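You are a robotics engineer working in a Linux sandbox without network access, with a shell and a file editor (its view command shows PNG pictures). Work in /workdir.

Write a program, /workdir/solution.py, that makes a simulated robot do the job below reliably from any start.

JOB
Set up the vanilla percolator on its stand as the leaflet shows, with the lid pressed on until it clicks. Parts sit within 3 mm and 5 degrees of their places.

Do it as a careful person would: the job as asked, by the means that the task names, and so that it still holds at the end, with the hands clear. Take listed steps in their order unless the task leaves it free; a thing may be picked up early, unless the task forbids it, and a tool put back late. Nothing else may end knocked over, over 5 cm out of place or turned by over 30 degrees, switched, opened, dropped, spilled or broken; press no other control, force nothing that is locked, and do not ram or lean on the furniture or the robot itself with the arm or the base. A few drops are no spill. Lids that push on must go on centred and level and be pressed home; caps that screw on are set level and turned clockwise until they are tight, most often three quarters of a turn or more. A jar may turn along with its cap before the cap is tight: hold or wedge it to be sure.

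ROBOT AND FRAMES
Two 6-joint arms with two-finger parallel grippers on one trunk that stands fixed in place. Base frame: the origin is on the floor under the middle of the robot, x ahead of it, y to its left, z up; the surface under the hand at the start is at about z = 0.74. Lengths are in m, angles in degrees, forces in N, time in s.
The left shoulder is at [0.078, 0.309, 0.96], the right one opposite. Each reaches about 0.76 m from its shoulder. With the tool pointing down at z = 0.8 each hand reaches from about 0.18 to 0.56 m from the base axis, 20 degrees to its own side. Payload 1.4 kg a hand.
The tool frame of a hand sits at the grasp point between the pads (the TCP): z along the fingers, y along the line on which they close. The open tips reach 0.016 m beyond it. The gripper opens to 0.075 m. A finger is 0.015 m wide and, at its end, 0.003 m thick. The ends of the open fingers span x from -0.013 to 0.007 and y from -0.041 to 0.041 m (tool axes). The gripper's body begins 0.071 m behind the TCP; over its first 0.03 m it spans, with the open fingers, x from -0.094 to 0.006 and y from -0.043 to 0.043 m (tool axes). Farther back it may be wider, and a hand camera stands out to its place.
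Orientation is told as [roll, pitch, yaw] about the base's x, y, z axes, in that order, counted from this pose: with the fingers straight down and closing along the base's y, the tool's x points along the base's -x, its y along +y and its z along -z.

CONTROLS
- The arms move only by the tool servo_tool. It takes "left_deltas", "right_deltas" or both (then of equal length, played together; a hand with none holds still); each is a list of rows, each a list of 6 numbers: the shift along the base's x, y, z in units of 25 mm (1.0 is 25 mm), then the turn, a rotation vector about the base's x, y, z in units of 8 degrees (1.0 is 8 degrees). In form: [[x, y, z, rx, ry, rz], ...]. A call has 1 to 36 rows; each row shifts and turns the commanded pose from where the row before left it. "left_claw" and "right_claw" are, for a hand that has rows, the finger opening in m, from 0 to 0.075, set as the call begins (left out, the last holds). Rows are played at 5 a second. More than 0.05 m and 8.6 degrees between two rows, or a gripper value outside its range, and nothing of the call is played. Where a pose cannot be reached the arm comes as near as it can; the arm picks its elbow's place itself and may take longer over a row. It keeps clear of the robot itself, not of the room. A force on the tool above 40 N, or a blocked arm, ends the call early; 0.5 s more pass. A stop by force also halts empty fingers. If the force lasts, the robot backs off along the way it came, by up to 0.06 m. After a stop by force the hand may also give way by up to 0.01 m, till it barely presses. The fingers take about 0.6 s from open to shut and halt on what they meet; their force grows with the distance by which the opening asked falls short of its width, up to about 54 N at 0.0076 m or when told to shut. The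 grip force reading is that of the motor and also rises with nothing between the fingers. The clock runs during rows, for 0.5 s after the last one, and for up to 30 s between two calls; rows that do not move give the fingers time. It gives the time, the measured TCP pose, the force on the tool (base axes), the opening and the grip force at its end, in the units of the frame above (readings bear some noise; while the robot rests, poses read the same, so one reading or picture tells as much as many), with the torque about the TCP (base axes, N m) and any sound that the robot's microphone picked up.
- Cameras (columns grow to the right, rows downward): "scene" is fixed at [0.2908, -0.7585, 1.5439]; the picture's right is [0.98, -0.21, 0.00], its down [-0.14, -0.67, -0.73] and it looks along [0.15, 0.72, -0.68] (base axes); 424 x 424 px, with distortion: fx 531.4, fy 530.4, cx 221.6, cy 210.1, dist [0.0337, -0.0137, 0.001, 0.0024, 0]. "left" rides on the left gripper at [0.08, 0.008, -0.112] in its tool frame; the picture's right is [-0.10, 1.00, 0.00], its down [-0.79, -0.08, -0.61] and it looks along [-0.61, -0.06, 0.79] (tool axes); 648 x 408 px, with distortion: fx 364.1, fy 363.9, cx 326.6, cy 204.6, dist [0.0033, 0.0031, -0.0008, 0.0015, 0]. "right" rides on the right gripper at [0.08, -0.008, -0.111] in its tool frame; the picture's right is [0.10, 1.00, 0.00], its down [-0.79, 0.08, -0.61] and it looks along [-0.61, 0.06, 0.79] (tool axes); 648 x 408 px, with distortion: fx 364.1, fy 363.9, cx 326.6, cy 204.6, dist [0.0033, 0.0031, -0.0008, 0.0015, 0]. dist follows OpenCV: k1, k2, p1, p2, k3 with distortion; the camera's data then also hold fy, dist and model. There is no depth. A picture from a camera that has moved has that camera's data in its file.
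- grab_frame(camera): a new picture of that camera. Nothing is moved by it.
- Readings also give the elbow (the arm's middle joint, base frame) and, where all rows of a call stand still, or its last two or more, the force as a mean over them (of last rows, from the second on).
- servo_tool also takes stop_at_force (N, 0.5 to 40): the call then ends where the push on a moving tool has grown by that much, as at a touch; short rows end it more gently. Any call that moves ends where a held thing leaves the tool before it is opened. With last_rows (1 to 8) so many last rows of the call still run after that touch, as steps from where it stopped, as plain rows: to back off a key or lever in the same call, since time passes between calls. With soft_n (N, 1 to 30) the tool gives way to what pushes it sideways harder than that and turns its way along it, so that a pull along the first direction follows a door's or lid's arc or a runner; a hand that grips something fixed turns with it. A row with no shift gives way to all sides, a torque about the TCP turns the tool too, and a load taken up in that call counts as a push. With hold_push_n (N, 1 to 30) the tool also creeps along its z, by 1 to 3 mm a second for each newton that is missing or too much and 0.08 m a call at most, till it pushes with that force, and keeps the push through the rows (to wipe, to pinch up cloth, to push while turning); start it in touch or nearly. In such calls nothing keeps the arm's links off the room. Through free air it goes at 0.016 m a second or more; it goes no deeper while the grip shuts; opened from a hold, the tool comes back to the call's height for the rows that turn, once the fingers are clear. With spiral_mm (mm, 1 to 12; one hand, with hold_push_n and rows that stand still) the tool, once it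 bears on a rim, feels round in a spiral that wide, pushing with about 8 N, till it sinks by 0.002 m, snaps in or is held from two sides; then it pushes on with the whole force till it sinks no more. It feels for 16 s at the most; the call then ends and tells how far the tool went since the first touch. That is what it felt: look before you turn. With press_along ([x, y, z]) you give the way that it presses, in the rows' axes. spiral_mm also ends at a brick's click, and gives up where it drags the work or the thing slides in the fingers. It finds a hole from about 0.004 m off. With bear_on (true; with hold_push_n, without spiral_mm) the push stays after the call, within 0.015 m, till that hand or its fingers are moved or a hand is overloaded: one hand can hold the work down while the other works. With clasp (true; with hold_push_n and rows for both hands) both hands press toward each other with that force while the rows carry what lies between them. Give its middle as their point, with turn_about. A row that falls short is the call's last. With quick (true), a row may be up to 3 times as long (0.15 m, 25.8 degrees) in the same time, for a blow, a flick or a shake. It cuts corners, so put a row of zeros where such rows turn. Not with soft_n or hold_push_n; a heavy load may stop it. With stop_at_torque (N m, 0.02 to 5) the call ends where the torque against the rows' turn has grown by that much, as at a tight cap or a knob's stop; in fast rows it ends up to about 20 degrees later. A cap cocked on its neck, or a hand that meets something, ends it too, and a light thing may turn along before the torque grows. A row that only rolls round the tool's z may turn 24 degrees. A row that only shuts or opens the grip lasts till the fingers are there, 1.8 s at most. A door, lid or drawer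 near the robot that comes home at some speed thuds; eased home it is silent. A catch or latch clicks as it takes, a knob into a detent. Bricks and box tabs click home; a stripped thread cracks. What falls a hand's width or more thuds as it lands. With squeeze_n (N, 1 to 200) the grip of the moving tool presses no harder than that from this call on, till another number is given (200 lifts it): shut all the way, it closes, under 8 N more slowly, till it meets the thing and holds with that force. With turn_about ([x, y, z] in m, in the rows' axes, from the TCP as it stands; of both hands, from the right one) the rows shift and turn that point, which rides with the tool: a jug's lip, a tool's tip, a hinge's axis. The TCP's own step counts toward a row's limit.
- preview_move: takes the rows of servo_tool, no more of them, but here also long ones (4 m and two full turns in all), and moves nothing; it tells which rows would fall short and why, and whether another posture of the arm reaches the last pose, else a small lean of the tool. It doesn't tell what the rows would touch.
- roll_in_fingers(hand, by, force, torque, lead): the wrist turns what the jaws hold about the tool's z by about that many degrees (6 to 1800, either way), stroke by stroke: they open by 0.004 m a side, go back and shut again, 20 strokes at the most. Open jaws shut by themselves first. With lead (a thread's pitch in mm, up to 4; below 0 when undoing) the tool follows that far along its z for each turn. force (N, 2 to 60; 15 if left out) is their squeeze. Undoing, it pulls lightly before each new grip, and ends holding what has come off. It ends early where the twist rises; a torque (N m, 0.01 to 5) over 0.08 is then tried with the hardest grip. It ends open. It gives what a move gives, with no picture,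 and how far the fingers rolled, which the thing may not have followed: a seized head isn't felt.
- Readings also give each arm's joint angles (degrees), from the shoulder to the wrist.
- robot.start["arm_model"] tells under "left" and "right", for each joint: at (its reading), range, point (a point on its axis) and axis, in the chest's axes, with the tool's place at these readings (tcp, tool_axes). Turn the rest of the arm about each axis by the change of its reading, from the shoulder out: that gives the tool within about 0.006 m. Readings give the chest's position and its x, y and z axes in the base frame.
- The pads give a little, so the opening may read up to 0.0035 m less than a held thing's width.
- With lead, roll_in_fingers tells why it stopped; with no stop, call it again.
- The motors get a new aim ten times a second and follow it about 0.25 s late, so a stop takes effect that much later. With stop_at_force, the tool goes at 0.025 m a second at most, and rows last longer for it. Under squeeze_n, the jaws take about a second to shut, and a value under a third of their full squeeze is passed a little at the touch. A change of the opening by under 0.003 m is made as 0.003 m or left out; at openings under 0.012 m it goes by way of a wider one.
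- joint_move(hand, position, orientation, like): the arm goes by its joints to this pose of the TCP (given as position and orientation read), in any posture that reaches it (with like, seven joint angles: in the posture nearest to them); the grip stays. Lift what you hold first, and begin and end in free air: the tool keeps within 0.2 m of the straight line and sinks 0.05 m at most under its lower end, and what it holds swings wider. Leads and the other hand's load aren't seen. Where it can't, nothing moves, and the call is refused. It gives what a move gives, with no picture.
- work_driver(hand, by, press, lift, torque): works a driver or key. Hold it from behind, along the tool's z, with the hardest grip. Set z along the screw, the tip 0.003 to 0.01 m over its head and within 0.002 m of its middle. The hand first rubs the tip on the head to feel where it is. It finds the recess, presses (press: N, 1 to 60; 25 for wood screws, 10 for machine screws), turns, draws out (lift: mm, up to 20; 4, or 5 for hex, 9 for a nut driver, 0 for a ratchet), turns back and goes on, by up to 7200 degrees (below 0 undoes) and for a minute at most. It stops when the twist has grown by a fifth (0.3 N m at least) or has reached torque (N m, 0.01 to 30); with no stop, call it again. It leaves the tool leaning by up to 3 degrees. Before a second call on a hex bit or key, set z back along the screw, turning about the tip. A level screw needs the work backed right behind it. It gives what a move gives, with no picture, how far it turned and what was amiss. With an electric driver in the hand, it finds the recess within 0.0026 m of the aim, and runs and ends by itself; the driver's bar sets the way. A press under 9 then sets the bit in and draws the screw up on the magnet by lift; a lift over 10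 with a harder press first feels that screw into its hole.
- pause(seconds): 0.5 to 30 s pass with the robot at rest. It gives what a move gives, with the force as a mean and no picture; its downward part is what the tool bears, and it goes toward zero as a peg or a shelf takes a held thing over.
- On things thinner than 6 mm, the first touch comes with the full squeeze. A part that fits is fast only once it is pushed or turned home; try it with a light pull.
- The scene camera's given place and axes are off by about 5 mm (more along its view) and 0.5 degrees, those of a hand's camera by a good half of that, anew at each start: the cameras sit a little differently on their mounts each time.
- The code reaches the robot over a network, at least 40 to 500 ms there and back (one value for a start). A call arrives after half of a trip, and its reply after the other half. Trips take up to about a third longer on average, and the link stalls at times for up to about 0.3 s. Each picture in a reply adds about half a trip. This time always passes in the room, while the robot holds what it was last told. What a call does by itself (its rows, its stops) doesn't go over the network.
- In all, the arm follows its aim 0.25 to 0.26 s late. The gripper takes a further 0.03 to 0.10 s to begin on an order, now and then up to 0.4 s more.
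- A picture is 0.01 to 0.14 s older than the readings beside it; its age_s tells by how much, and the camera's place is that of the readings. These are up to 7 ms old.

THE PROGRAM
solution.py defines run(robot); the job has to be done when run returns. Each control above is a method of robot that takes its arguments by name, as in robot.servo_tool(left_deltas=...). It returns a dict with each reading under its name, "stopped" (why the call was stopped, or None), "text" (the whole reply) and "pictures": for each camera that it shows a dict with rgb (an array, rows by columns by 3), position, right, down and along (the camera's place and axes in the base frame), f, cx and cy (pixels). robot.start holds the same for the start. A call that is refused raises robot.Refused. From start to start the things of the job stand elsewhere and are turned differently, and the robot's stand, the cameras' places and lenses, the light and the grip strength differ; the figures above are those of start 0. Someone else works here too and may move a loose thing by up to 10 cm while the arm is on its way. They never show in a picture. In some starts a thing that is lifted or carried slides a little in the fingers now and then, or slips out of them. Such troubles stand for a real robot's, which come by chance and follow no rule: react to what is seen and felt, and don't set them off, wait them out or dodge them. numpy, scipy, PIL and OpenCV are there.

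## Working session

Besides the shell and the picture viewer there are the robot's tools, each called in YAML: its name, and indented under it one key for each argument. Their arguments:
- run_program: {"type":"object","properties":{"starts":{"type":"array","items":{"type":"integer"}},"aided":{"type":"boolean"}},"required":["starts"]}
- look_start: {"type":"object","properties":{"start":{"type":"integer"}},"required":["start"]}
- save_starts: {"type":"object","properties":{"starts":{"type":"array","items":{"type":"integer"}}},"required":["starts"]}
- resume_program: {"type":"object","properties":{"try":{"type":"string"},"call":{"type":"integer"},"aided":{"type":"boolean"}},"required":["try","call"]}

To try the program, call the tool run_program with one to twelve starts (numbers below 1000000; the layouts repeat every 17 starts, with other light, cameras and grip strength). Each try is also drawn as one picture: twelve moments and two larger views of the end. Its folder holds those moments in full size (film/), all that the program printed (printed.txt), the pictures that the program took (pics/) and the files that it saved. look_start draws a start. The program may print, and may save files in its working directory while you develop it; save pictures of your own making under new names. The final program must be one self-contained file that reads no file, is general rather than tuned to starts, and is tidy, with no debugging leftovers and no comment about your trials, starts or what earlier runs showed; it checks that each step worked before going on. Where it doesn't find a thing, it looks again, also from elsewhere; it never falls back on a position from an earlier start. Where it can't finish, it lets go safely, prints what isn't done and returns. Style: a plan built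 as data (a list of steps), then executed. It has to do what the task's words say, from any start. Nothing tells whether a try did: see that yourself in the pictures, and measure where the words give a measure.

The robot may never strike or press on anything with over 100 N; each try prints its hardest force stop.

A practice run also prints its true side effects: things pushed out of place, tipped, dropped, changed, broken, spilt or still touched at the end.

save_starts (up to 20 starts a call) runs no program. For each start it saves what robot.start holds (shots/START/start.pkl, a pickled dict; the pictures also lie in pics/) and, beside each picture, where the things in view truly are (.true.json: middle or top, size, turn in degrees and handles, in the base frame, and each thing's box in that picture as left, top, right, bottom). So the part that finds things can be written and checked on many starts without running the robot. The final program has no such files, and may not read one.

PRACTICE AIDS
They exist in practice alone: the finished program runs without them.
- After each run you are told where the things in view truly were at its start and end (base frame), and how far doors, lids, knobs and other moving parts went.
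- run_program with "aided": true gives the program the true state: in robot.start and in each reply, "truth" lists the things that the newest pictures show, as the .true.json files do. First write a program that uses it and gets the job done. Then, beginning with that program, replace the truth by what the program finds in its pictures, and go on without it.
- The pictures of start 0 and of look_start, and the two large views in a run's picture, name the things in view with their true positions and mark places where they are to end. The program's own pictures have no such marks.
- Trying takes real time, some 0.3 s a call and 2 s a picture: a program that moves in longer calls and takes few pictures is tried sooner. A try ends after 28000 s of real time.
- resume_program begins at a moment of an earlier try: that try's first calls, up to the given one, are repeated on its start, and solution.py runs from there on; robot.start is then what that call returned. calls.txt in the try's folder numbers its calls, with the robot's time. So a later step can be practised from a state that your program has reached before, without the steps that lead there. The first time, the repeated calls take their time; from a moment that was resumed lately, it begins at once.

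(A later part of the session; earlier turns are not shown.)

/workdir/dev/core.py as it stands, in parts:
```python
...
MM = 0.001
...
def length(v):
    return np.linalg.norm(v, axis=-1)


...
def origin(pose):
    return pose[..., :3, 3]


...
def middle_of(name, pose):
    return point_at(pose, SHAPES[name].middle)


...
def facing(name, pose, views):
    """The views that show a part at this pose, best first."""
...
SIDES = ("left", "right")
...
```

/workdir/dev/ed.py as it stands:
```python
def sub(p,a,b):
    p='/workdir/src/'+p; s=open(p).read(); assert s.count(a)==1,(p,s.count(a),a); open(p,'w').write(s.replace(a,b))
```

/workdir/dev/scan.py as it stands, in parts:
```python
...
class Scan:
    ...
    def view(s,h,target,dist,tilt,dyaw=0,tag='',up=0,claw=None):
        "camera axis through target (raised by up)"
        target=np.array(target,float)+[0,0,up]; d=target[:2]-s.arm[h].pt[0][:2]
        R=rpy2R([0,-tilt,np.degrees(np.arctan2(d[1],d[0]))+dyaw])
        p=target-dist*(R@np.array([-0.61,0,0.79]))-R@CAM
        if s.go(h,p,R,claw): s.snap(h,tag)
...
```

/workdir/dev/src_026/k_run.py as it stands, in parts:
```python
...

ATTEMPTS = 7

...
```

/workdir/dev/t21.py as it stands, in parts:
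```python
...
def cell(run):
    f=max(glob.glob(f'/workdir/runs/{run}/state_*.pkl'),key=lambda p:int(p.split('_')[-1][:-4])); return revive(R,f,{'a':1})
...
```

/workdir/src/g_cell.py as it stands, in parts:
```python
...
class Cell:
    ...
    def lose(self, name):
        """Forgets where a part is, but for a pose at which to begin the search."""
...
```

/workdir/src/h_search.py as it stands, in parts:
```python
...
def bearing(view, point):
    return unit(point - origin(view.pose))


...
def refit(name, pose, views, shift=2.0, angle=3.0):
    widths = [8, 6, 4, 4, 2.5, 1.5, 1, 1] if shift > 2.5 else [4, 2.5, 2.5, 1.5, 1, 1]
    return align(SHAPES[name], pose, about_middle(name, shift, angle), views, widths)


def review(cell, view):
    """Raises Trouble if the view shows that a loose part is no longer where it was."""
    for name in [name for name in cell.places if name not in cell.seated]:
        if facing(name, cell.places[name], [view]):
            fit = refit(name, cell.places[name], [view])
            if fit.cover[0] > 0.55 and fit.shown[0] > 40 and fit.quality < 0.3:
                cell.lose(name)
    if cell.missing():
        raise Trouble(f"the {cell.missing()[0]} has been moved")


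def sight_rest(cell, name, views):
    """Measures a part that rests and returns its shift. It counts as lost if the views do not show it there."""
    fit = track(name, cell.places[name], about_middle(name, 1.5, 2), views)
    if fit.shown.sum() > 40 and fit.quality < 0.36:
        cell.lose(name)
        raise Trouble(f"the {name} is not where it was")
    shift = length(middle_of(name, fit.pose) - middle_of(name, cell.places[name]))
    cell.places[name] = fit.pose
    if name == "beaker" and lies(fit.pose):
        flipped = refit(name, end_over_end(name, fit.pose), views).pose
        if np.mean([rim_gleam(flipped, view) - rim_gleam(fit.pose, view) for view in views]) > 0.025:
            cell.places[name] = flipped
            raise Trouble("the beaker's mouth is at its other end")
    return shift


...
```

```bash
cd /workdir; cat src/e_vision.py; cat build.py; ls dev
```

```text
# ---------------------------------------------------------------- fitting shapes to pictures

DIRECTIONS = 12
DARK = 40.0
FAINT = 0.04


def camera_pose(picture):
    axes = np.c_[picture["right"], picture["down"], picture["along"]]
    return frame(picture["position"], turn(turn_vector(axes)))


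class View:
    """An undistorted picture with the camera's pose, that pose's covariance and what blocks the sight."""

    def __init__(self, picture):
        self.focal = np.array([picture["f"], picture["fy"]])
        self.centre = np.array([picture["cx"], picture["cy"]])
        self.size = np.array(picture["rgb"].shape[1::-1])
        lens = np.array([[self.focal[0], 0, self.centre[0]], [0, self.focal[1], self.centre[1]], [0, 0, 1]])
        maps = cv2.initUndistortRectifyMap(lens, np.array(picture["dist"], float), None, lens,
                                           tuple(self.size), cv2.CV_32FC1)
        self.rgb = cv2.remap(np.ascontiguousarray(picture["rgb"][..., :3]), *maps, cv2.INTER_CUBIC,
                             borderMode=cv2.BORDER_REPLICATE)
        self.reading = camera_pose(picture)
        self.pose, self.doubt = np.eye(4), spread(0.01, 0.001)
        self.side, self.placed, self.hand = None, False, None
        self.blockers, self.explained, self.cached = [], [], {}

    def project(self, points):
        """Pixels of points that are given in the camera's axes."""
        return points[..., :2] / np.maximum(points[..., 2:], MM) * self.focal + self.centre

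    def shows(self, points, margin=4):
        """Whether points in the camera's axes are in the picture and not behind the camera's own hand."""
        pixels = self.project(points)
        shown = (points[:, 2] > 0.03) & ((pixels > margin) & (pixels < self.size - 1 - margin)).all(1)
        if self.hand:
            shape, tool = self.hand
            shown &= ~shape.hides(apply(inverse(tool), points), origin(inverse(tool)))
        return shown

    def smooth(self):
        if "smooth" not in self.cached:
            self.cached["smooth"] = cv2.GaussianBlur(self.rgb.astype(np.float32), (0, 0), 0.7)
        return self.cached["smooth"]

    def open_area(self):
        """A mask of the picture without the camera's own hand."""
        if "open" in self.cached:
            return self.cached["open"]
        mask = np.zeros(self.size[::-1], np.uint8)
        mask[3:-3, 3:-3] = 1
        if self.hand:
            shape, tool = self.hand
            for solid in shape.solids:
                corners = apply(tool, solid.cloud)
                if corners[:, 2].min() > 0.01:
                    cv2.fillConvexPoly(mask, cv2.convexHull(self.project(corners).round().astype(np.int32)), 0)
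        return self.cached.setdefault("open", cv2.erode(mask, np.ones((5, 5), np.uint8)))

    def explain(self, shape, pose):
        """Takes the edges of a known thing out of the maps that guide a search."""
        if shape in self.explained:
            return
        self.explained.append(shape)
        self.blockers = self.blockers + [(shape, pose)] * shape.turned
        points, directions, _ = self.outline(shape, pose, self.pose)
        seen = inverse(self.pose) @ pose
        ends = [self.project(apply(seen, points + reach * directions)) for reach in (-6 * MM, 6 * MM)]
        mask = self.open_area().copy()
        cv2.polylines(mask, list(np.stack(ends, 1).round().astype(np.int32)), False, 0, 5)
        self.cached = {"open": self.open_area(), "unexplained": mask & self.cached.get("unexplained", mask)}

    def edge_layers(self):
        """Per direction, how clearly an edge of that direction runs through each second pixel."""
        if "edges" not in self.cached:
            light = np.log(self.smooth() + DARK)
            across, down = (cv2.Sobel(light, cv2.CV_32F, *order, scale=1 / 8) for order in ((1, 0), (0, 1)))
            xx, yy, xy = dot(across, across), dot(down, down), dot(across, down)
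            slope, angle = np.sqrt(xx + yy), np.arctan2(2 * xy, xx - yy) / 2
            rows, columns = np.indices(slope.shape, np.float32)
            ridge = self.cached.get("unexplained", self.open_area()) > 0
            for sense in (1, -1):
                ridge &= slope >= cv2.remap(slope, columns + sense * np.cos(angle), rows + sense * np.sin(angle),
                                            cv2.INTER_LINEAR)
            floor = max(0.6 * FAINT, 2.6 * float(np.median(slope)))
            strength = slope[ridge] ** 4 / (slope[ridge] ** 4 + floor ** 4)
            cells = rows[ridge].astype(int) // 2, columns[ridge].astype(int) // 2
            layers = np.zeros((DIRECTIONS, *((self.size[::-1] + 1) // 2)), np.float32)
            for index, layer in enumerate(layers):
                np.maximum.at(layer, cells, strength * np.cos(angle[ridge] - index * math.pi / DIRECTIONS) ** 12)
            self.cached["edges"] = (255 * layers).astype(np.uint8)
        return self.cached["edges"]

    def variety(self):
        """How much the edges round each second pixel run in all directions, as those of a part do."""
        if "variety" not in self.cached:
            layers = [cv2.blur(layer.astype(np.float32), (35, 35)) for layer in self.edge_layers()]
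            self.cached["variety"] = np.sort(layers, 0)[:2 * DIRECTIONS // 3].mean(0)
        return self.cached["variety"]

    def edge_maps(self, reach):
        """Per direction, how well the edges within reach of each second pixel fit that direction."""
        if reach not in self.cached:
            disc = cv2.getStructuringElement(cv2.MORPH_ELLIPSE, (1 + 2 * (reach // 3),) * 2)
            maps = np.array([cv2.GaussianBlur(cv2.dilate(layer, disc), (0, 0), reach / 4)
                             for layer in self.edge_layers()], np.float32) / 255
            area = self.open_area()[::2, ::2]
            self.cached[reach] = (100 * (maps - 0.7 * maps.mean(0) - 0.1) * area).astype(np.int8)
        return self.cached[reach]

    def evidence(self, poses, points, directions, reach):
        """For each pose in the camera's axes, how well the edge points lie on edges of the picture."""
        maps, poses = self.edge_maps(reach), poses.astype(np.float32)
        turned = np.swapaxes(poses[:, :3, :3], 1, 2)
        x, y, z = np.moveaxis(points.astype(np.float32) @ turned + poses[:, None, :3, 3], -1, 0)
        dx, dy, dz = np.moveaxis(directions.astype(np.float32) @ turned, -1, 0)
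        z = np.maximum(z, np.float32(MM))
        x, y = x / z, y / z
        way = np.rint(np.arctan2(x * dz - dx, dy - y * dz) * (DIRECTIONS / math.pi)).astype(np.int32) % DIRECTIONS
        column, row = (np.clip(value * float(focal / 2) + float(centre / 2 + 0.25), 0, count - 1).astype(np.int32)
                       for value, focal, centre, count in zip((x, y), self.focal, self.centre, maps.shape[:0:-1]))
        return maps[way, row, column].mean(1) / 100

    def in_sight(self, shape, pose, camera, points):
        """Which points of a shape are in the picture and not behind something else."""
        shown = self.shows(apply(inverse(camera) @ pose, points))
        for solid, place in self.blockers:
            if solid is not shape and shown.any():
                back = inverse(place)
                shown[shown] = ~solid.hides(apply(back @ pose, points[shown]), point_at(back, origin(camera)))
        return shown

    def outline(self, shape, pose, camera):
        """The edge points of a shape that this view shows from the given camera pose, and their number in all."""
        points, directions = shape.edges(point_at(inverse(pose), origin(camera)))
        shown = self.in_sight(shape, pose, camera, points)
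        return points[shown], directions[shown], len(points)

    def nearest_edges(self, pixels, normals, width):
        """For each pixel, the offset of the likeliest edge along its normal, and how clear that edge is."""
        reach = int(2.5 * width + 3)
        offsets = np.arange(-reach, reach + 0.1, 0.5)
        profile = 0
        for side in (-1.5, 0, 1.5):
            track = (pixels + side * normals[:, ::-1] * [-1, 1])[:, None] + offsets[:, None] * normals[:, None]
            profile = profile + cv2.remap(self.smooth(), track.astype(np.float32), None, cv2.INTER_CUBIC,
                                          borderMode=cv2.BORDER_REPLICATE) / 3
        slope = length(profile[:, 2:] - profile[:, :-2]) / (profile.mean((1, 2))[:, None] + DARK)
        before, here, after, offsets = slope[:, :-2], slope[:, 1:-1], slope[:, 2:], offsets[2:-2]
        peak = (here > before) & (here >= after)
        best = np.arange(len(pixels)), (peak * here / (here + 2 * FAINT)
                                        * np.exp(-0.5 * (offsets / width) ** 2)).argmax(1)
        before, here, after = before[best], here[best], after[best]
        offset = offsets[best[1]] + peak[best] * 0.25 * (before - after) / np.minimum(before - 2 * here + after, -1e-9)
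        return offset, peak[best] * here ** 2 / (here ** 2 + FAINT ** 2)


@dataclass
class Fit:
    """A shape's pose as the views show it."""
    pose: np.ndarray
    doubt: np.ndarray
    cameras: list
    knowledge: list  # per view, what its edges alone tell about the camera's pose
    matched: np.ndarray  # per view, the edge points that were found in the picture
    shown: np.ndarray  # per view, the edge points that ought to be there
    cover: np.ndarray  # per view, the share of the shape's edges that is in sight
    surprise: float  # the squared distance from the expected pose, in standard deviations
    views: list

    @property
    def quality(self):
        return self.matched.sum() / (self.shown.sum() + 10)


def align(shapes, expected, doubt, views, widths, start=None):
    """Moves a shape, and the cameras within their own doubt, till its edges lie on those in the views."""
    shapes = shapes if isinstance(shapes, list) else [shapes] * len(views)
    pose, cameras = start or (expected, [view.pose for view in views])
    priors = [np.linalg.inv(cov + spread(1e-3, 1e-4)) for cov in [doubt] + [view.doubt for view in views]]
    count, last_width = len(views), None
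    prior = np.zeros((6 * count + 6,) * 2)
    for index, block in enumerate(priors):
        prior[6 * index:6 * index + 6, 6 * index:6 * index + 6] = block
    for width in widths:
        if width != last_width:
            outlines = [view.outline(shape, pose, camera) for shape, view, camera in zip(shapes, views, cameras)]
        last_width, rows, offsets, weights, owners = width, [np.zeros((0, len(prior)))], [[]], [[]], [[]]
        for index, (view, camera, (points, directions, _)) in enumerate(zip(views, cameras, outlines)):
            if len(points) == 0:
                continue
            seen = inverse(camera) @ pose
            places = apply(seen, points)
            pixels = view.project(places)
            normals = unit(view.project(apply(seen, points + 0.1 * MM * directions)) - pixels)[:, ::-1] * [1, -1]
            offset, weight = view.nearest_edges(pixels, normals, width)
            pull = np.c_[normals, -dot(normals, places[:, :2]) / places[:, 2]] * view.focal[0] / places[:, 2:]
            own = pull @ seen[:3, :3]
            row = np.zeros((len(points), len(prior)))
            row[:, :6] = np.c_[own, np.cross(points, own)]
            row[:, 6 * index + 6:6 * index + 12] = -np.c_[pull, np.cross(places, pull)]
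            rows.append(row), offsets.append(offset), weights.append(weight), owners.append([index] * len(points))
        rows, offsets, weights, owners = (np.concatenate(items) for items in (rows, offsets, weights, owners))
        strayed = np.concatenate([twist_between(expected, pose)]
                                 + [twist_between(view.pose, camera) for view, camera in zip(views, cameras)])
        step = np.zeros(len(prior))
        for _ in range(4):
            trust = weights / (1 + ((offsets - rows @ step) / (0.8 * width)) ** 2) ** 2 / max(width, 1) ** 2
            known = rows.T @ (rows * trust[:, None])
            step = np.linalg.solve(known + prior, rows.T @ (trust * offsets) - prior @ strayed)
        pose = nudged(pose, step[:6])
        cameras = [nudged(camera, step[6 * index + 6:6 * index + 12]) for index, camera in enumerate(cameras)]
    hits = weights * np.exp(-0.5 * ((offsets - rows @ step) / 0.9) ** 2)
    return Fit(pose, np.linalg.inv(known + prior)[:6, :6], cameras,
               [known[6 * index + 6:6 * index + 12, 6 * index + 6:6 * index + 12] for index in range(count)],
               np.array([hits[owners == index].sum() for index in range(count)]),
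               np.array([len(points) for points, _, _ in outlines]),
               np.array([len(points) / max(total, 1) for points, _, total in outlines]),
               float((strayed + step) @ prior @ (strayed + step)), views)


def likely_twists(doubt, judge, reaches, count, keep, seed=0):
    """The few twists within a covariance that a judge likes best, found from coarse to fine."""
    random = np.random.default_rng(seed)
    values, vectors = np.linalg.eigh(doubt)
    root = vectors * np.sqrt(np.maximum(values, 0))
    trials, jitter = random.normal(size=(2 * count, 6)), 0.5
    trials[0] = 0
    for reach in reaches:
        merit = judge(trials @ root.T, reach) - 0.002 * dot(trials, trials)
        ranked = trials[np.argsort(-merit)]
        best = ranked[:count // 25]
        blend = random.choice(best, count) - random.choice(best, count)
        bred = random.choice(best, count) + jitter * (0.6 * blend + 0.25 * random.normal(size=(count, 6)))
        trials, jitter = np.vstack([best, bred]), 0.8 * jitter
    chosen = [ranked[0]]
    for trial in ranked[1:count // 10]:
        if len(chosen) < keep and length(trial - np.array(chosen)).min() > 1:
            chosen.append(trial)
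    return np.array(chosen) @ root.T
"""python3 build.py [tail]: concatenates src/*.py into dev/core.py, and into solution.py (with a dev tail if one is named)"""
import glob,sys
text='\n\n'.join(open(f).read() for f in sorted(glob.glob('/workdir/src/*.py')))
open('/workdir/dev/core.py','w').write(text)
if len(sys.argv)>1:
    open('/workdir/solution.py','w').write(text if sys.argv[1]=='final' else text+'\n\n'+''.join(open(f'/workdir/dev/{t}.py').read()+'\n' for t in sys.argv[1:]))
__pycache__
base.py
calib.py
core.py
data.py
ed.py
edge0.py
errm.py
errm2.py
errs.py
fing.py
fing2.py
fitv.py
kin.py
lg.sh
lint.py
log.py
mkcells.py
mont.py
rec.py
replay.py
scan.py
sfm.py
shapes.py
show.py
src_026
state.py
stiff.py
stiff2.py
t1.py
t10.py
t11.py
t12.py
t13.py
t14.py
t15.py
t16.py
t17.py
t18.py
t19.py
t2.py
t20.py
t21.py
t22.py
t23.py
t24.py
t25.py
t26.py
t27.py
t28.py
t29.py
t3.py
t30.py
t31.py
t32.py
t33.py
t34.py
t35.py
t36.py
t37.py
t38.py
t39.py
t39b.py
t4.py
t40.py
t41.py
t42.py
t43.py
t44.py
t45.py
t46.py
t47.py
t48.py
t5.py
t6.py
t7.py
t8.py
t9.py
txt.py
x1.py
x10.py
x2.py
x3.py
x4.py
x5.py
x6.py
x7.py
x8.py
x9.py
zoom.py
```

```bash
cd /workdir; cat src/g_cell.py
```

```text
# ---------------------------------------------------------------- moving and looking

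HORIZON = 30 * MM
TRAVEL_GAP = 16 * MM
JOINT_ROOM = 3 * DEG
LOAD_SAG = 4 * MM
UNSEEN_THINGS = Shape(box((-300, 190), (-440, 700), (-8, 88)))
TRUNK = Shape(Block([(x, y, z) for y in (-450, 450)
                     for x, z in ((0, 600), (157, 600), (157, 900), (125, 935), (0, 935))]))
UPPER_ARM_RADIUS = 42 * MM


class Trouble(Exception):
    """A step went wrong in a way that a new attempt may mend."""


class Impasse(Exception):
    """The job cannot be taken any further."""


@dataclass
class Hold:
    """A part in a hand, with its pose in the tool's axes."""
    name: str
    grip: np.ndarray
    width: float
    tries: int = 0  # at putting it in its seat with this grip


def other(side):
    return SIDES[1 - SIDES.index(side)]


def tool_pose(position, tilt, heading):
    """A tool that leans forward from fingers-down by tilt, toward the heading."""
    lean = turn(np.multiply.outer(tilt, [0, -1, 0]))
    return frame(position, spin(heading)[..., :3, :3] @ lean @ FINGERS_DOWN)


PARKED = {side: tool_pose([0.3, y, 0.96], 10 * DEG, 0) for side, y in zip(SIDES, (0.33, -0.33))}


def stride(poses):
    """The lengths of the steps between poses, with turns counted at a hand's length."""
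    twists = twist_between(poses[:-1], poses[1:])
    return np.maximum(length(twists[:, :3]), 0.25 * length(twists[:, 3:]))


class Cell:
    """The robot, and what is known of the things around it."""

    def __init__(self, robot):
        self.robot, self.reply, self.sounds = robot, robot.start, []
        self.chains = {side: Chain(robot.start, side) for side in SIDES}
        self.calibration = Calibration(self.chains, {
            side: inverse(self.reading(side)) @ camera_pose(robot.start["pictures"][side]) for side in SIDES})
        self.aims = {side: self.reading(side) for side in SIDES}
        self.trims = {side: np.zeros(6) for side in SIDES}
        self.holds = {side: None for side in SIDES}
        self.places, self.last_seen, self.seated, self.wary = {}, {}, [], False
        self.finger_views, self.mishaps = {side: [] for side in SIDES}, []

    # -- readings

    def reading(self, side):
        rotation = Rotation.from_euler("xyz", self.reply[side + "_orientation"], degrees=True).as_matrix()
        return frame(self.reply[side + "_position"], rotation @ FINGERS_DOWN)

    def tool(self, side):
        return self.calibration.tool(side, self.reading(side))

    def opening(self, side):
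        return self.reply[side + "_grip_width"]

    def shoulder(self, side):
        return point_at(self.calibration.world_from_base(), self.chains[side].points[0])

    def posture(self, side, tools, rounds=3):
        """Joint readings for tool poses in the world, and the room that they and the true joints have left."""
        chain = self.chains[side]
        angles, room = chain.solve(self.calibration.reading_for(side, tools, rounds))
        true_room = chain.solve(inverse(self.calibration.world_from_base()) @ tools)[1]
        return angles, np.minimum(room, true_room + 5 * DEG)

    def holder(self, name):
        return next((side for side, hold in self.holds.items() if hold and hold.name == name), None)

    def missing(self):
        return [name for name in SHAPES if name not in self.places and not self.holder(name)]

    def unseat(self, name):
        """Takes back that a part, and whatever came after it, is in its seat."""
        if name in self.seated:
            del self.seated[self.seated.index(name):]

    def lose(self, name):
        """Forgets where a part is, but for a pose at which to begin the search."""
        side = self.holder(name)
        if side:
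            self.last_seen[name], self.holds[side] = self.tool(side) @ self.holds[side].grip, None
        else:
            self.last_seen[name] = self.places.pop(name)
        self.unseat(name)

    @contextmanager
    def supposing(self, places):
        """Plans as if some parts were elsewhere."""
        real, self.places = self.places, self.places | places
        try:
            yield
        finally:
            self.places = real

    @contextmanager
    def warily(self):
        """Keeps the hands above the height of anything that may have been moved."""
        self.wary = True
        try:
            yield
        finally:
            self.wary = False

    def things(self):
        """The shapes that stand on the bench, with their poses."""
        return [(FIXTURES, WORLD)] + [(SHAPES[name], pose) for name, pose in self.places.items()]

    # -- clearance

    def obstacles(self, without=()):
        """Shapes with their poses and the extra distance to keep from each."""
        found = [(GROUND, WORLD, 0), (FIXTURES, WORLD, MM), (NEIGHBOURS, WORLD, 6 * MM),
                 (TRUNK, self.calibration.world_from_base(), 0)]
        found += [(SHAPES[name], pose, 2 * MM) for name, pose in self.places.items() if name not in without]
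        return found + [(UNSEEN_THINGS, WORLD, 0)] * bool(self.wary or self.missing())

    def joints(self, side, angles):
        chain = self.chains[side]
        return point_at(self.calibration.world_from_base() @ chain.links(angles), chain.points)

    def arm_balls(self, side, angles, tools):
        """Centres and radii of balls that enclose the arm; the first five cover its links."""
        joints = self.joints(side, angles)
        elbow, wrist, swivel = joints[..., 2, :], joints[..., 3, :], joints[..., 4, :]
        links = np.stack([elbow + share * (wrist - elbow) for share in (0, 0.35, 0.7, 1)] + [swivel], -2)
        hand = np.array([(0, 0, -5, 50), (-20, 0, -45, 70), (-44, 45, -85, 62), (-44, -45, -85, 62),
                         (-44, 0, -160, 55), (40, 0, -122, 20), (84, 0, -117, 26)]) * MM
        return np.concatenate([links, apply(tools, hand[:, :3])], -2), np.r_[np.full(5, 0.05), hand[:, 3]]

    def clearance(self, side, tools, opening, hold=None, without=(), angles=None, parked=False):
        """For each tool pose, the least distance of the arm and its load from the things and from the other arm,
        as that stands or as it will when it is parked."""
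        angles = self.posture(side, tools)[0] if angles is None else angles
        points, margins = hand_cloud(round(opening / MM))
        if hold:
            load = apply(hold.grip, SHAPES[hold.name].cloud[::2])
            points, margins = np.vstack([points, load]), np.r_[margins, np.zeros(len(load))]
        balls, radii = self.arm_balls(side, angles, tools)
        cloud, joints = apply(tools, points), self.joints(side, angles)[:, None]
        least = (from_segment(cloud, joints[..., 1, :], joints[..., 2, :]) - margins).min(1) - UPPER_ARM_RADIUS
        cloud, margins = np.concatenate([cloud, balls[:, :5]], 1), np.r_[margins, radii[:5]]
        for shape, pose, keep in self.obstacles(without):
            near = length(cloud - point_at(pose, shape.middle)) < shape.radius + HORIZON + keep + margins
            gaps = np.full(near.shape, 1.0)
            needs = np.broadcast_to(margins + keep, near.shape)[near]
            gaps[near] = shape.distance(apply(inverse(pose), cloud[near]), HORIZON + needs) - needs
            least = np.minimum(least, gaps.min(1))
        mate = other(side)
        reading = PARKED[mate] if parked else self.reading(mate)
        tool = self.calibration.world_from_base() @ reading if parked else self.tool(mate)
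        others, sizes = self.arm_balls(mate, self.chains[mate].solve(reading)[0], tool)
        gaps = length(balls[:, :, None] - others) - radii[:, None] - sizes
        return np.minimum(np.minimum(least, gaps.min((1, 2)) - 10 * MM), HORIZON)

    def dislike(self, side, tools):
        """A cost for tool poses near those at which something has gone wrong."""
        offsets = [tools - pose for hand, pose in self.mishaps if hand == side]
        gaps = [np.maximum(length(origin(offset)), 0.15 * length(offset[..., :3, :3]).max(-1)) for offset in offsets]
        return sum(3 * np.exp(-(gap / 0.04) ** 2) for gap in gaps)

    # -- motion

    def play(self, side, aims, opening=None, **options):
        """Sends the arm through commanded poses."""
        aims = np.concatenate([[self.aims[side]], aims])
        turns = turn_vector(aims[1:, :3, :3] @ np.swapaxes(aims[:-1, :3, :3], 1, 2))
        rows = np.c_[np.diff(origin(aims), axis=0) / 0.025, turns / (8 * DEG)]
        if opening is not None:
            options[side + "_claw"] = float(np.clip(opening, 0, OPEN))
        for first in range(0, len(rows), 36):
            self.reply = self.robot.servo_tool(**{side + "_deltas": rows[first:first + 36].tolist()}, **options)
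            self.sounds += [str(self.reply["heard"])] if "heard" in self.reply else []
            self.aims[side] = aims[min(first + 36, len(rows))]
            stopped = self.reply["stopped"] or any("out of reach" in key for key in self.reply)
            if stopped:
                self.aims[side], self.trims[side] = self.reading(side), np.zeros(6)
                self.mishaps.append((side, self.calibration.tool(side, aims[-1])))
            for hand, hold in self.holds.items():
                if hold and self.opening(hand) < hold.width - 8.5 * MM:
                    self.lose(hold.name)
                    raise Trouble(f"the {hold.name} slipped out of the fingers")
            if stopped:
                raise Trouble(f"the {side} hand was stopped")

    def aim_for(self, side, tool):
        """The command for a tool pose, with the correction that was found for the arm's lag."""
        reading, trim = self.calibration.reading_for(side, tool), self.trims[side]
        return frame(origin(reading) + trim[:3], turn(trim[3:]) @ reading[..., :3, :3])

    def glide(self, side, goal, step=8 * MM, rows=2, **options):
        """Moves the tool in a straight line."""
        ends = np.array([self.aims[side], self.aim_for(side, goal)])
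        rows = max(rows, math.ceil(stride(ends)[0] / step))
        self.play(side, between(*ends, np.arange(1, rows + 1) / rows), **options)

    def miss(self, side, goal, point=(0, 0, 0)):
        """The shift of a point of the tool and the turn that are still missing, in the world's axes."""
        tool = self.tool(side)
        return np.r_[point_at(goal, point) - point_at(tool, point), turn_vector(goal[:3, :3] @ tool[:3, :3].T)]

    def trim(self, side, correction):
        limit = np.repeat([25 * MM, 4 * DEG], 3)
        self.trims[side] = np.clip(self.trims[side] + correction, -limit, limit)

    def settle(self, side, goal, across=1.2 * MM, above=2 * MM, below=2 * MM, point=(0, 0, 0), tries=5):
        """Corrects the command till the readings say that a point of the tool is at its goal."""
        for _ in range(tries):
            miss = self.miss(side, goal, point)
            level = -above < miss[2] < below
            if length(miss[:2]) < across and level and length(miss[3:]) < 1.2 * DEG:
                return
            self.trim(side, self.miss(side, goal) * [0.8, 0.8, not level or miss[2] < 0, 0.7, 0.7, 0.7])
            self.glide(side, goal, rows=3)

    def grip(self, side, opening, **options):
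        self.play(side, [self.aims[side]] * 4, opening, **options)
        return self.opening(side)

    def route(self, side, goal):
        """Joint angles along a free way to the goal, or None."""
        chain, hold, opening = self.chains[side], self.holds[side], self.opening(side)
        ends = np.array([self.tool(side), goal])
        (first, last), room = self.posture(side, ends)
        if room[1] < 0:
            return None
        end_gaps = np.minimum(self.clearance(side, ends, opening, hold) - MM, TRAVEL_GAP)

        def shortfall(stops):
            counts = [2 + int(abs(b - a).max() / (2.5 * DEG)) for a, b in zip(stops, stops[1:])]
            angles = np.vstack([np.linspace(a, b, count) for a, b, count in zip(stops, stops[1:], counts)])
            tools = self.calibration.tool(side, chain.pose(angles))
            way = np.r_[0, np.cumsum(stride(tools))]
            ways = np.array([way, way[-1] - way])
            needed = np.maximum(end_gaps[:, None] + 0.15 * ways, np.minimum(end_gaps[:, None] + 0.6 * ways, 0))
            needed = np.minimum(needed.min(0), TRAVEL_GAP)
            return (needed - self.clearance(side, tools, opening, hold, angles=angles)).max(), angles

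        def detours():
            yield []
            inward = unit((self.shoulder(side) - origin(ends)) * [1, 1, 0])
            low = origin(ends)[:, 2]
            for rise in np.arange(0, 0.22, 0.03):
                for pulls in [(0, 0), (0.05, 0), (0, 0.05), (0.05, 0.05), (0.12, 0.12)]:
                    lifts = np.outer(low.max() + rise - low, UP)
                    stops, room = self.posture(side, shifted(ends, lifts + inward * np.array(pulls)[:, None]))
                    if room.min() > JOINT_ROOM:
                        yield list(stops)
            random = np.random.default_rng(0)
            for size in np.linspace(8, 35, 150) * DEG:
                stops = np.array([first, last]) + size * (random.normal(size=(2, 6)) * 0.6 - [0, 1, 0, 0, 0, 0])
                if (stops > chain.limits[:, 0] + JOINT_ROOM).all() and (stops < chain.limits[:, 1] - JOINT_ROOM).all() \
                        and chain.solve(chain.pose(stops))[1].min() > JOINT_ROOM:
                    yield list(stops)

        best = (7 * MM, None)
        for stops in detours():
            best = min(best, shortfall([first, *stops, last]), key=lambda found: found[0])
            if best[0] <= 0:
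                break
        return best[1]

    def travel(self, side, goal, opening=None):
        """Takes the tool to a pose on a free way, starting and ending gently."""
        angles = self.route(side, goal)
        if angles is None:
            self.mishaps.append((side, goal))
            raise Trouble(f"the {side} hand has no free way")
        chain = self.chains[side]
        way = np.r_[0, np.cumsum(stride(chain.pose(angles)) + 1e-9)]
        step = 14 * MM if self.holds[side] else 22 * MM
        count = 3 + int(way[-1] / step)
        pace = np.minimum(np.minimum(np.arange(1, count + 1), np.arange(count, 0, -1)), 3)
        marks = np.cumsum(pace) / pace.sum() * way[-1]
        aims = chain.pose(np.stack([np.interp(marks, way, column) for column in angles.T], 1))
        sag = UP * LOAD_SAG * bool(self.holds[side])
        offset = twist_between(shifted(chain.pose(angles[0]), sag), self.aims[side])
        fading = np.maximum(1 - np.arange(1, count + 1) / min(count, 8), 0)
        aims = nudged(shifted(aims, sag), np.outer(fading, offset))
        self.trims[side] = np.r_[sag, 0, 0, 0]
        self.play(side, np.concatenate([aims, aims[-1:]]), None if self.holds[side] else opening)

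    def park(self, side):
        """Draws a hand back to its own side, above everything. If it is hemmed in, the other hand goes first."""
        goals = {hand: self.calibration.world_from_base() @ PARKED[hand] for hand in SIDES}
        if length(origin(goals[side]) - origin(self.tool(side))) > 0.02:
            if self.route(side, goals[side]) is None:
                self.travel(other(side), goals[other(side)])
            self.travel(side, goals[side])

    # -- pictures

    def blockers(self, side):
        """What may stand between a hand's camera and the things that it looks at."""
        mate = other(side)
        held = [(SHAPES[hold.name], self.tool(hand) @ hold.grip) for hand, hold in self.holds.items() if hold]
        return [(hand_shape(round(self.opening(mate) / MM)), self.tool(mate))] + held + self.things()

    def look(self, side):
        """A new picture, placed in the world by the arm's readings and by what it shows of the rig."""
        calibration, opening = self.calibration, self.opening(side)
        picture = self.robot.grab_frame(camera=side)["pictures"][side]
        if not self.holds[side] and opening > 0.06 and len(self.finger_views[side]) < 4:
            self.finger_views[side].append((picture, opening))
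            pictures, openings = zip(*self.finger_views[side])
            calibration.tools[side] = sight_fingers([View(item) for item in pictures], openings,
                                                    inverse(calibration.mounts[side])).pose
        view = View(picture)
        reading = view.reading @ inverse(calibration.mounts[side])
        view.side, view.hand = side, (hand_shape(round(opening / MM)), calibration.tools[side])
        view.blockers = self.blockers(side)
        view.pose, view.doubt = calibration.expect(side, reading)
        fit = sight_rig(view)
        if fit:
            calibration.learn(side, reading, fit.cameras[0], fit.knowledge[0])
            view.pose = fit.cameras[0]
            view.doubt = np.linalg.inv(np.linalg.inv(view.doubt) + fit.knowledge[0]) + spread(0.1, 0.02)
        view.placed = bool(fit) or len(calibration.records[side]) > 2
        view.cached.clear()
        return view

    def vantage(self, side, point, distance, elevation, apart=(), subject=None, heading=None, pull=1):
        """A free tool pose from which the camera sees a point, preferably not along the given directions."""
        outward = point - self.shoulder(side)
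        outward = math.atan2(outward[1], outward[0])
        heading = outward if heading is None else heading
        headings, elevations, distances = (grid.ravel() for grid in np.meshgrid(
            outward + np.arange(-100, 101, 12.5) * DEG, elevation + np.arange(-24, 25, 8) * DEG,
            distance * np.array([0.85, 1, 1.2, 1.45])))
        rays = rotate(spin(headings), np.c_[np.cos(elevations), 0 * elevations, -np.sin(elevations)])
        mount = inverse(self.calibration.tools[side])
        lean = angle_between(axis_of(mount), UP)
        tools = tool_pose([0, 0, 0], 102 * DEG - elevations - lean, headings)
        tools = shifted(tools, point - rays * distances[:, None] - origin(tools @ mount))
        angles, room = self.posture(side, tools)
        costs = pull * (wrapped(headings - heading) / (70 * DEG)) ** 2 + ((elevations - elevation) / (22 * DEG)) ** 2 \
            + (np.log(distances / distance) / 0.3) ** 2 + (np.maximum(0, 12 * DEG - room) / (7 * DEG)) ** 2 \
            + self.dislike(side, tools)
        costs[room <= JOINT_ROOM] = np.inf
        for direction in apart:
            costs += 4 * np.maximum(0, 1 - angle_between(rays, direction) / (55 * DEG))
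        order = np.argsort(costs)[:np.isfinite(costs).sum()]
        found = []
        for batch in np.array_split(order, 1 + len(order) // 25):
            gaps = self.clearance(side, tools[batch], self.opening(side), self.holds[side], angles=angles[batch]) \
                if len(batch) else np.zeros(0)
            found += list(batch[gaps > TRAVEL_GAP])
            if len(found) >= (30 if subject else 1):
                break
        if not found:
            return None
        if subject:
            shape, pose, blockers = subject
            for index in found:
                eye = origin(tools[index] @ mount)
                points = apply(pose, shape.edges(point_at(inverse(pose), eye))[0][::3])
                hidden = np.any([solid.hides(apply(inverse(place), points), point_at(inverse(place), eye))
                                 for solid, place in blockers], 0)
                costs[index] += 8 * hidden.mean()
        return tools[min(found, key=lambda index: costs[index])]
```

```bash
cd /workdir/dev; cat > /tmp/e.py <<'EOF'
from ed import sub
sub('h_search.py','''    for name in [name for name in cell.places if name not in cell.seated]:
        if facing(name, cell.places[name], [view]):
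            fit = refit(name, cell.places[name], [view])
            if fit.cover[0] > 0.55 and fit.shown[0] > 40 and fit.quality < 0.3:
                cell.lose(name)
''','''    for name in [name for name in cell.places if name not in cell.seated]:
        if facing(name, cell.places[name], [view]) and not misleading(cell, name, view):
            fit = refit(name, cell.places[name], [view])
            if fit.cover[0] > 0.55 and fit.shown[0] > 40 and fit.quality < 0.3:
                cell.alarms.append((name, middle_of(name, cell.places[name]), origin(view.pose)))
                cell.lose(name)
''')
sub('h_search.py','''def review(cell, view):
''','''def misleading(cell, name, view):
    """Whether a part has been missed from about this viewpoint before, and was then found where it had been."""
    middle = middle_of(name, cell.places[name])
    return any(part == name and length(point - middle) < 5 * MM and length(eye - origin(view.pose)) < 0.15
               for part, point, eye in cell.alarms)


def review(cell, view):
''')
sub('h_search.py','''    """Measures a part that rests and returns its shift. It counts as lost if the views do not show it there."""
''','''    """Measures a part that rests and returns its shift across the lines of sight. If it isn't seen, it is lost."""
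''')
sub('h_search.py','''    shift = length(middle_of(name, fit.pose) - middle_of(name, cell.places[name]))
''','''    before, after = middle_of(name, cell.places[name]), middle_of(name, fit.pose)
    shift = max(length(np.cross(after - before, bearing(view, after))) for view in views)
''')
sub('g_cell.py','''        self.finger_views, self.mishaps = {side: [] for side in SIDES}, []
''','''        self.finger_views, self.mishaps, self.alarms = {side: [] for side in SIDES}, [], []
''')
sub('k_run.py','ATTEMPTS = 7','ATTEMPTS = 10')
EOF
cp /tmp/e.py ./_e.py; python3 _e.py; rm _e.py; cd ..; python3 build.py; cd dev; python3 lint.py; cat t48.py; cat log.py; cat x4.py; cat rec.py; cat state.py
```

```text
unused: []
unused local edges ['eye']
2446 lines
"""natural slips: height before, where the part ended"""
import pickle,sys,glob,os,re,numpy as np
N={'beaker':'receiving beaker','plate':'bridge plate','body':'percolator body','sieve':'stemmed sieve','basket':'vanilla basket','disc':'spreader disc','lid':'percolator lid'}
tries=0
for run in sorted(glob.glob('../runs/0[12][0-9]_*')):
    if int(os.path.basename(run)[:3])<16 or not os.path.exists(run+'/log.txt'): continue
    L=open(run+'/log.txt').read().splitlines(); tries+=1
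    for i,l in enumerate(L):
        m=re.match(r'TROUBLE the (\w+) slipped',l)
        if not m: continue
        name=m[1]; calls=[x for x in L[:i+2] if x.startswith('#')]
        held=[x for x in calls if ' '+name+' [' in x][-1]; n=int(calls[-1].split()[0][1:])
        k=0
        while k<len(calls)-1 and ' '+name+' [' in calls[-2-k]: k+=1
        tr=[]
        if os.path.exists(run+'/rec.pkl'):
            f=open(run+'/rec.pkl','rb'); j=-1
            try:
                while j<n+8:
                    _,_,r=pickle.load(f); j+=1
                    tr+=[(j,t['centre'],t['tilt']) for t in r.get('truth') or [] if t['name']==N[name]]
            except EOFError: pass
        a=[t for t in tr if t[0]<=n-1]; b=tr[-1] if tr else None
        print(os.path.basename(run),name,'calls held',k,' '.join(calls[-1].split()[:5]),'| before',a and a[-1][1],'after',b and b[1:], 'rolled %.0f'%(1e3*np.hypot(*np.subtract(b[1],a[-1][1])[:2])) if a else '', 'DONE' if any('PRINT DONE' in x for x in L) else 'FAIL')
print(tries)
_log=open('log.txt','w'); _T0=time.time()
def log(*a):
    _log.write(' '.join(str(x) for x in a)+'\n'); _log.flush()
def mm(v,k=1): return np.array2string(np.asarray(v)*1e3,precision=k,suppress_small=True,floatmode='fixed',separator=' ').replace('  ',' ')
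def pose_txt(p): return '%s tilt %.1f'%(mm(origin(p)),tilt_of(p)/DEG)
def wrap(owner,name,after):
    f=owner[name] if isinstance(owner,dict) else getattr(owner,name)
    def g(*a,**k):
        r=f(*a,**k); after(r,*a,**k); return r
    owner.__setitem__(name,g) if isinstance(owner,dict) else setattr(owner,name,g)
G=globals(); CELL=[None]
def _play(self,side,aims,opening=None,_f=Cell.play,**o):
    CELL[0]=self; who=next(n for n in (sys._getframe(1).f_code.co_name,sys._getframe(2).f_code.co_name,sys._getframe(3).f_code.co_name) if n not in ('glide','_drop_play'))
    try: _f(self,side,aims,opening,**o)
    finally:
        r=self.reply; h=self.holds[side]; T=self.tool(side); extra=[l for l in r['text'].splitlines() if ':' in l and not l.startswith(('left','right','time','chest','stop'))]
        log('#%d t%.0f %s %s n%d'%(self.robot.n,r['time'],side[0],who,len(aims)),(h.name+' '+pose_txt(T@h.grip)) if h else mm(origin(T)),'lag',mm(origin(self.reading(side))-origin(self.aims[side])),'F',r[side+'_wrist_force'],'w%.1f'%(self.opening(side)*1e3),'STOP '+str(r['stopped']) if r['stopped'] else '',*extra)
Cell.play=_play
_fits=open('fits.pkl','wb')
def _track(fit,name,pose,doubt,views,*_,**__):
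    who=sys._getframe(2).f_code.co_name
    if not views: return
    log('  #%d %s %s q%.2f m%s/%s'%(CELL[0].robot.n,who,name,fit.quality,fit.matched.round().astype(int),fit.shown),pose_txt(fit.pose),'moved',mm(origin(fit.pose)-origin(pose)),'%.1fdeg'%(angle_between(axis_of(pose),axis_of(fit.pose))/DEG),truth_txt(name,fit.pose))
    pickle.dump((CELL[0].robot.n,who,name,fit.pose,fit.cameras,[dict(v.__dict__,cached={},explained=[],rgb=cv2.imencode('.jpg',v.rgb,[1,95])[1],hand=(round(CELL[0].opening(v.side)/MM),v.hand[1]),blockers=[(key_of(s),p) for s,p in v.blockers]) for v in views]),_fits); _fits.flush()
def key_of(s):
    for k,v in SHAPES.items():
        if v is s: return k
    return 'FIXTURES' if s is FIXTURES else next(k for k in range(80) if hand_shape(k) is s)
NAMES={'beaker':'receiving beaker','plate':'bridge plate','body':'percolator body','sieve':'stemmed sieve','basket':'vanilla basket','disc':'spreader disc','lid':'percolator lid'}
STAND_AT=[None]
def truth_txt(name,pose):
    R=CELL[0].robot; t=R.truth.get(NAMES[name])
    if STAND_AT[0] is None and 'bridge plate' in R.truth: c=R.truth['bridge plate']['centre']; STAND_AT[0]=np.array([c[0]-.08,c[1]-.2,.748])
    if not t or t['call']<R.n-1 or STAND_AT[0] is None: return ''
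    return 'ERR '+mm(middle_of(name,pose)-(np.array(t['centre'])-STAND_AT[0]))+' truetilt %s'%t['tilt']
wrap(G,'track',_track)
wrap(G,'best_move',lambda m,a,b,*x,**k:x or k or log('move',a.name,m and '%s a%.0f cost %.1f'%(m.side,angle_between(axis_of(inverse(m.hold.grip)),-UP)/DEG,m.cost)))
wrap(G,'identify',lambda h,cell,views,*_:log('identify',len(views),'missing',cell.missing(),'hints',[mm(x,0) for x in h],{k:pose_txt(p) for k,p in cell.places.items() if k not in cell.seated}))
def _tr(self,*a): Exception.__init__(self,*a); log('TROUBLE',*a)
Trouble.__init__=_tr
import os
def _step(step):
    def action(c,*parts):
        log('=====',step.text); pickle.dump(state_of(c),open('state_%d.pkl'%c.robot.n,'wb')); step.action(c,*parts)
    return Step(step.text,action,step.parts)
for _n in ('take','set_down','check_ends','push','drag_disc'):
    def _w(f,n):
        def g(*a,**k): log('--',n); return f(*a,**k)
        return g
    G[_n]=_w(G[_n],_n)
wrap(G,'best_relay',lambda m,c,a,b:log('RELAY',a.name,m and '%s cost %.1f to %s'%(m.side,m.cost,pose_txt(m.goal))))
print=lambda *a,_p=print:(log('PRINT',*a),_p(*a))
def run(robot):
    robot=Recorder(robot); plan=[_step(s) for s in PLAN]
    if os.path.exists('/workdir/dev/resume.txt'):
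        path,first=open('/workdir/dev/resume.txt').read().split(); c=revive(robot,path); plan=plan[int(first):]
    else: c=Cell(robot)
    CELL[0]=c
    try:
        left=execute(c,plan); withdraw(c)
        print('LEFT' if left else 'DONE',[s.text for s in left[:1]],round(time.time()-_T0),round(time.process_time()))
    except Exception:
        log(traceback.format_exc()); print(traceback.format_exc()[-400:])
import pickle,time,sys,traceback
class Recorder:
    "logs every reply, so that a try can be replayed offline"
    def __init__(s,robot):
        s.r=robot; s.start=robot.start; s.Refused=robot.Refused; s.f=open('rec.pkl','wb'); s.put('start',{},robot.start); s.n=0; s.truth={}; s.note(robot.start)
    def put(s,name,k,r): pickle.dump((name,k,r),s.f); s.f.flush()
    def note(s,r):
        for t in r.get('truth') or []: s.truth[t['name']]=dict(t,call=s.n)
    def __getattr__(s,name):
        def call(**k):
            s.n+=1; r=getattr(s.r,name)(**k); s.put(name,k,r); s.note(r); return r
        return call
def state_of(c):
    return dict(cal={k:v for k,v in c.calibration.__dict__.items() if k!='chains'},chains={s:ch.__dict__ for s,ch in c.chains.items()},aims=c.aims,trims=c.trims,places=c.places,seated=c.seated,last_seen=c.last_seen,sounds=c.sounds,
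        holds={s:h and h.__dict__ for s,h in c.holds.items()},fv={s:len(v) for s,v in c.finger_views.items()})
def revive(robot,path,reply=None):
    import pickle; d=pickle.load(open(path,'rb')); c=Cell.__new__(Cell); c.robot=robot; c.reply=reply or robot.start; c.sounds=[]; c.wary=False; c.mishaps=[]
    c.chains={s:Chain.__new__(Chain) for s in SIDES}
    for s in SIDES: c.chains[s].__dict__.update(d['chains'][s])
    c.calibration=Calibration.__new__(Calibration); c.calibration.__dict__.update(d['cal'],chains=c.chains)
    c.aims,c.trims,c.places,c.seated,c.last_seen=d['aims'],d['trims'],d['places'],d['seated'],d.get('last_seen',{}); c.sounds=d.get('sounds',[])
    c.holds={s:h and Hold(**h) for s,h in d['holds'].items()}; c.finger_views={s:[None]*4 for s in SIDES}
    return c
```

```bash
cd /workdir/dev; sed -i 's/held=\[x for x in calls if .*\]\[-1\]; n=/n=/' t48.py; sed -i 's/c.mishaps=\[\]/c.mishaps=[]; c.alarms=[]/' state.py; export OMP_NUM_THREADS=1; timeout 550 python3 t48.py | cut -c1-190; df -h /workdir | tail -1; cd ..
```

```text
016_start54 body calls held 1 #110 t236 l travel n58 | before [0.497, 0.27, 0.773] after ([0.445, 0.177, 0.793], 1) rolled 107 DONE
016_start54 basket calls held 1 #202 t403 r travel n34 | before [0.538, -0.385, 0.809] after ([0.537, -0.388, 0.78], 0) rolled 3 DONE
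016_start65 beaker calls held 1 #45 t98 r travel n28 | before [0.507, 0.057, 0.813] after ([0.484, 0.042, 0.776], 0) rolled 27 FAIL
020_start81 sieve calls held 1 #136 t289 r travel n24 | before [0.405, 0.044, 0.818] after ([0.286, 0.239, 0.754], 102) rolled 228 DONE
021_start99 plate calls held 0 #73 t152 l take n9 | before [] after None  FAIL
022_start87 sieve calls held 0 #140 t252 l take n10 | before [] after None  DONE
022_start95 body calls held 1 #113 t245 l travel n69 | before [] after None  DONE
022_start95 body calls held 0 #148 t319 l take n10 | before [] after None  DONE
022_start99 sieve calls held 0 #213 t377 r take n10 | before [] after None  DONE
025_start105 basket calls held 0 #181 t338 r take n9 | before [0.542, -0.385, 0.78] after ([0.536, -0.384, 0.78], 0) rolled 6 DONE
025_start118 beaker calls held 1 #38 t81 l travel n39 | before [0.429, 0.074, 0.807] after ([0.433, 0.07, 0.776], 0) rolled 6 DONE
026_start120 beaker calls held 1 #68 t158 l travel n38 | before [0.432, 0.074, 0.792] after ([0.438, 0.07, 0.776], 0) rolled 7 DONE
026_start123 body calls held 1 #101 t184 r travel n73 | before [0.343, 0.158, 0.786] after ([0.3, 0.033, 0.767], 86) rolled 132 DONE
026_start123 body calls held 1 #120 t229 l travel n66 | before [0.298, 0.035, 0.793] after ([0.333, 0.168, 0.767], 86) rolled 138 DONE
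027_start123 body calls held 1 #106 t186 r travel n75 | before [0.345, 0.154, 0.79] after ([0.486, 0.45, 0.767], 86) rolled 328 FAIL
027_start140 plate calls held 1 #71 t146 l travel n35 | before [0.585, 0.111, 0.786] after ([0.517, 0.136, 0.753], 0) rolled 72 FAIL
027_start140 body calls held 1 #125 t248 r travel n74 | before [0.346, 0.16, 0.788] after ([0.359, 0.156, 0.77], 53) rolled 14 FAIL
027_start146 plate calls held 1 #78 t172 l travel n35 | before [0.585, 0.061, 0.784] after ([0.531, 0.087, 0.753], 0) rolled 60 DONE
027_start146 body calls held 1 #126 t280 l travel n69 | before [0.42, 0.258, 0.795] after ([0.444, 0.151, 0.775], 86) rolled 110 DONE
027_start146 sieve calls held 0 #191 t408 r take n10 | before [0.423, -0.306, 0.789] after ([0.422, -0.305, 0.789], 0) rolled 1 DONE
027_start146 basket calls held 0 #239 t505 r take n11 | before [0.413, -0.397, 0.78] after ([0.41, -0.397, 0.78], 0) rolled 3 DONE
027_start146 basket calls held 1 #254 t540 r travel n36 | before [0.406, -0.396, 0.813] after ([0.416, -0.401, 0.78], 0) rolled 11 DONE
027_start156 basket calls held 0 #188 t331 r take n10 | before [0.542, -0.385, 0.78] after ([0.538, -0.384, 0.78], 0) rolled 4 DONE
027_start95 beaker calls held 1 #41 t102 r travel n35 | before [0.487, 0.047, 0.805] after ([0.471, 0.035, 0.776], 0) rolled 20 DONE
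027_start95 plate calls held 0 #87 t204 l take n10 | before [0.59, 0.058, 0.76] after ([0.584, 0.062, 0.76], 0) rolled 7 DONE
028_start143 lid calls held 1 #414 t777 r <genexpr> n35 | before [0.536, -0.297, 0.807] after ([0.534, -0.298, 0.776], 0) rolled 2 DONE
028_start149 sieve calls held 0 #212 t432 r <genexpr> n11 | before [0.408, 0.044, 0.789] after ([0.374, 0.048, 0.786], 19) rolled 34 DONE
028_start163 body calls held 1 #128 t231 l <genexpr> n71 | before [0.418, 0.26, 0.793] after ([0.303, 0.258, 0.767], 86) rolled 115 DONE
029_start162 beaker calls held 0 #48 t112 r take n10 | before [0.481, 0.062, 0.776] after ([0.478, 0.059, 0.776], 0) rolled 4 DONE
029_start174 beaker calls held 0 #132 t289 r take n10 | before [0.312, 0.076, 0.764] after ([0.289, 0.112, 0.764], 91) rolled 43 DONE
102
/dev/vda        252G   14G   69G  17% /
```

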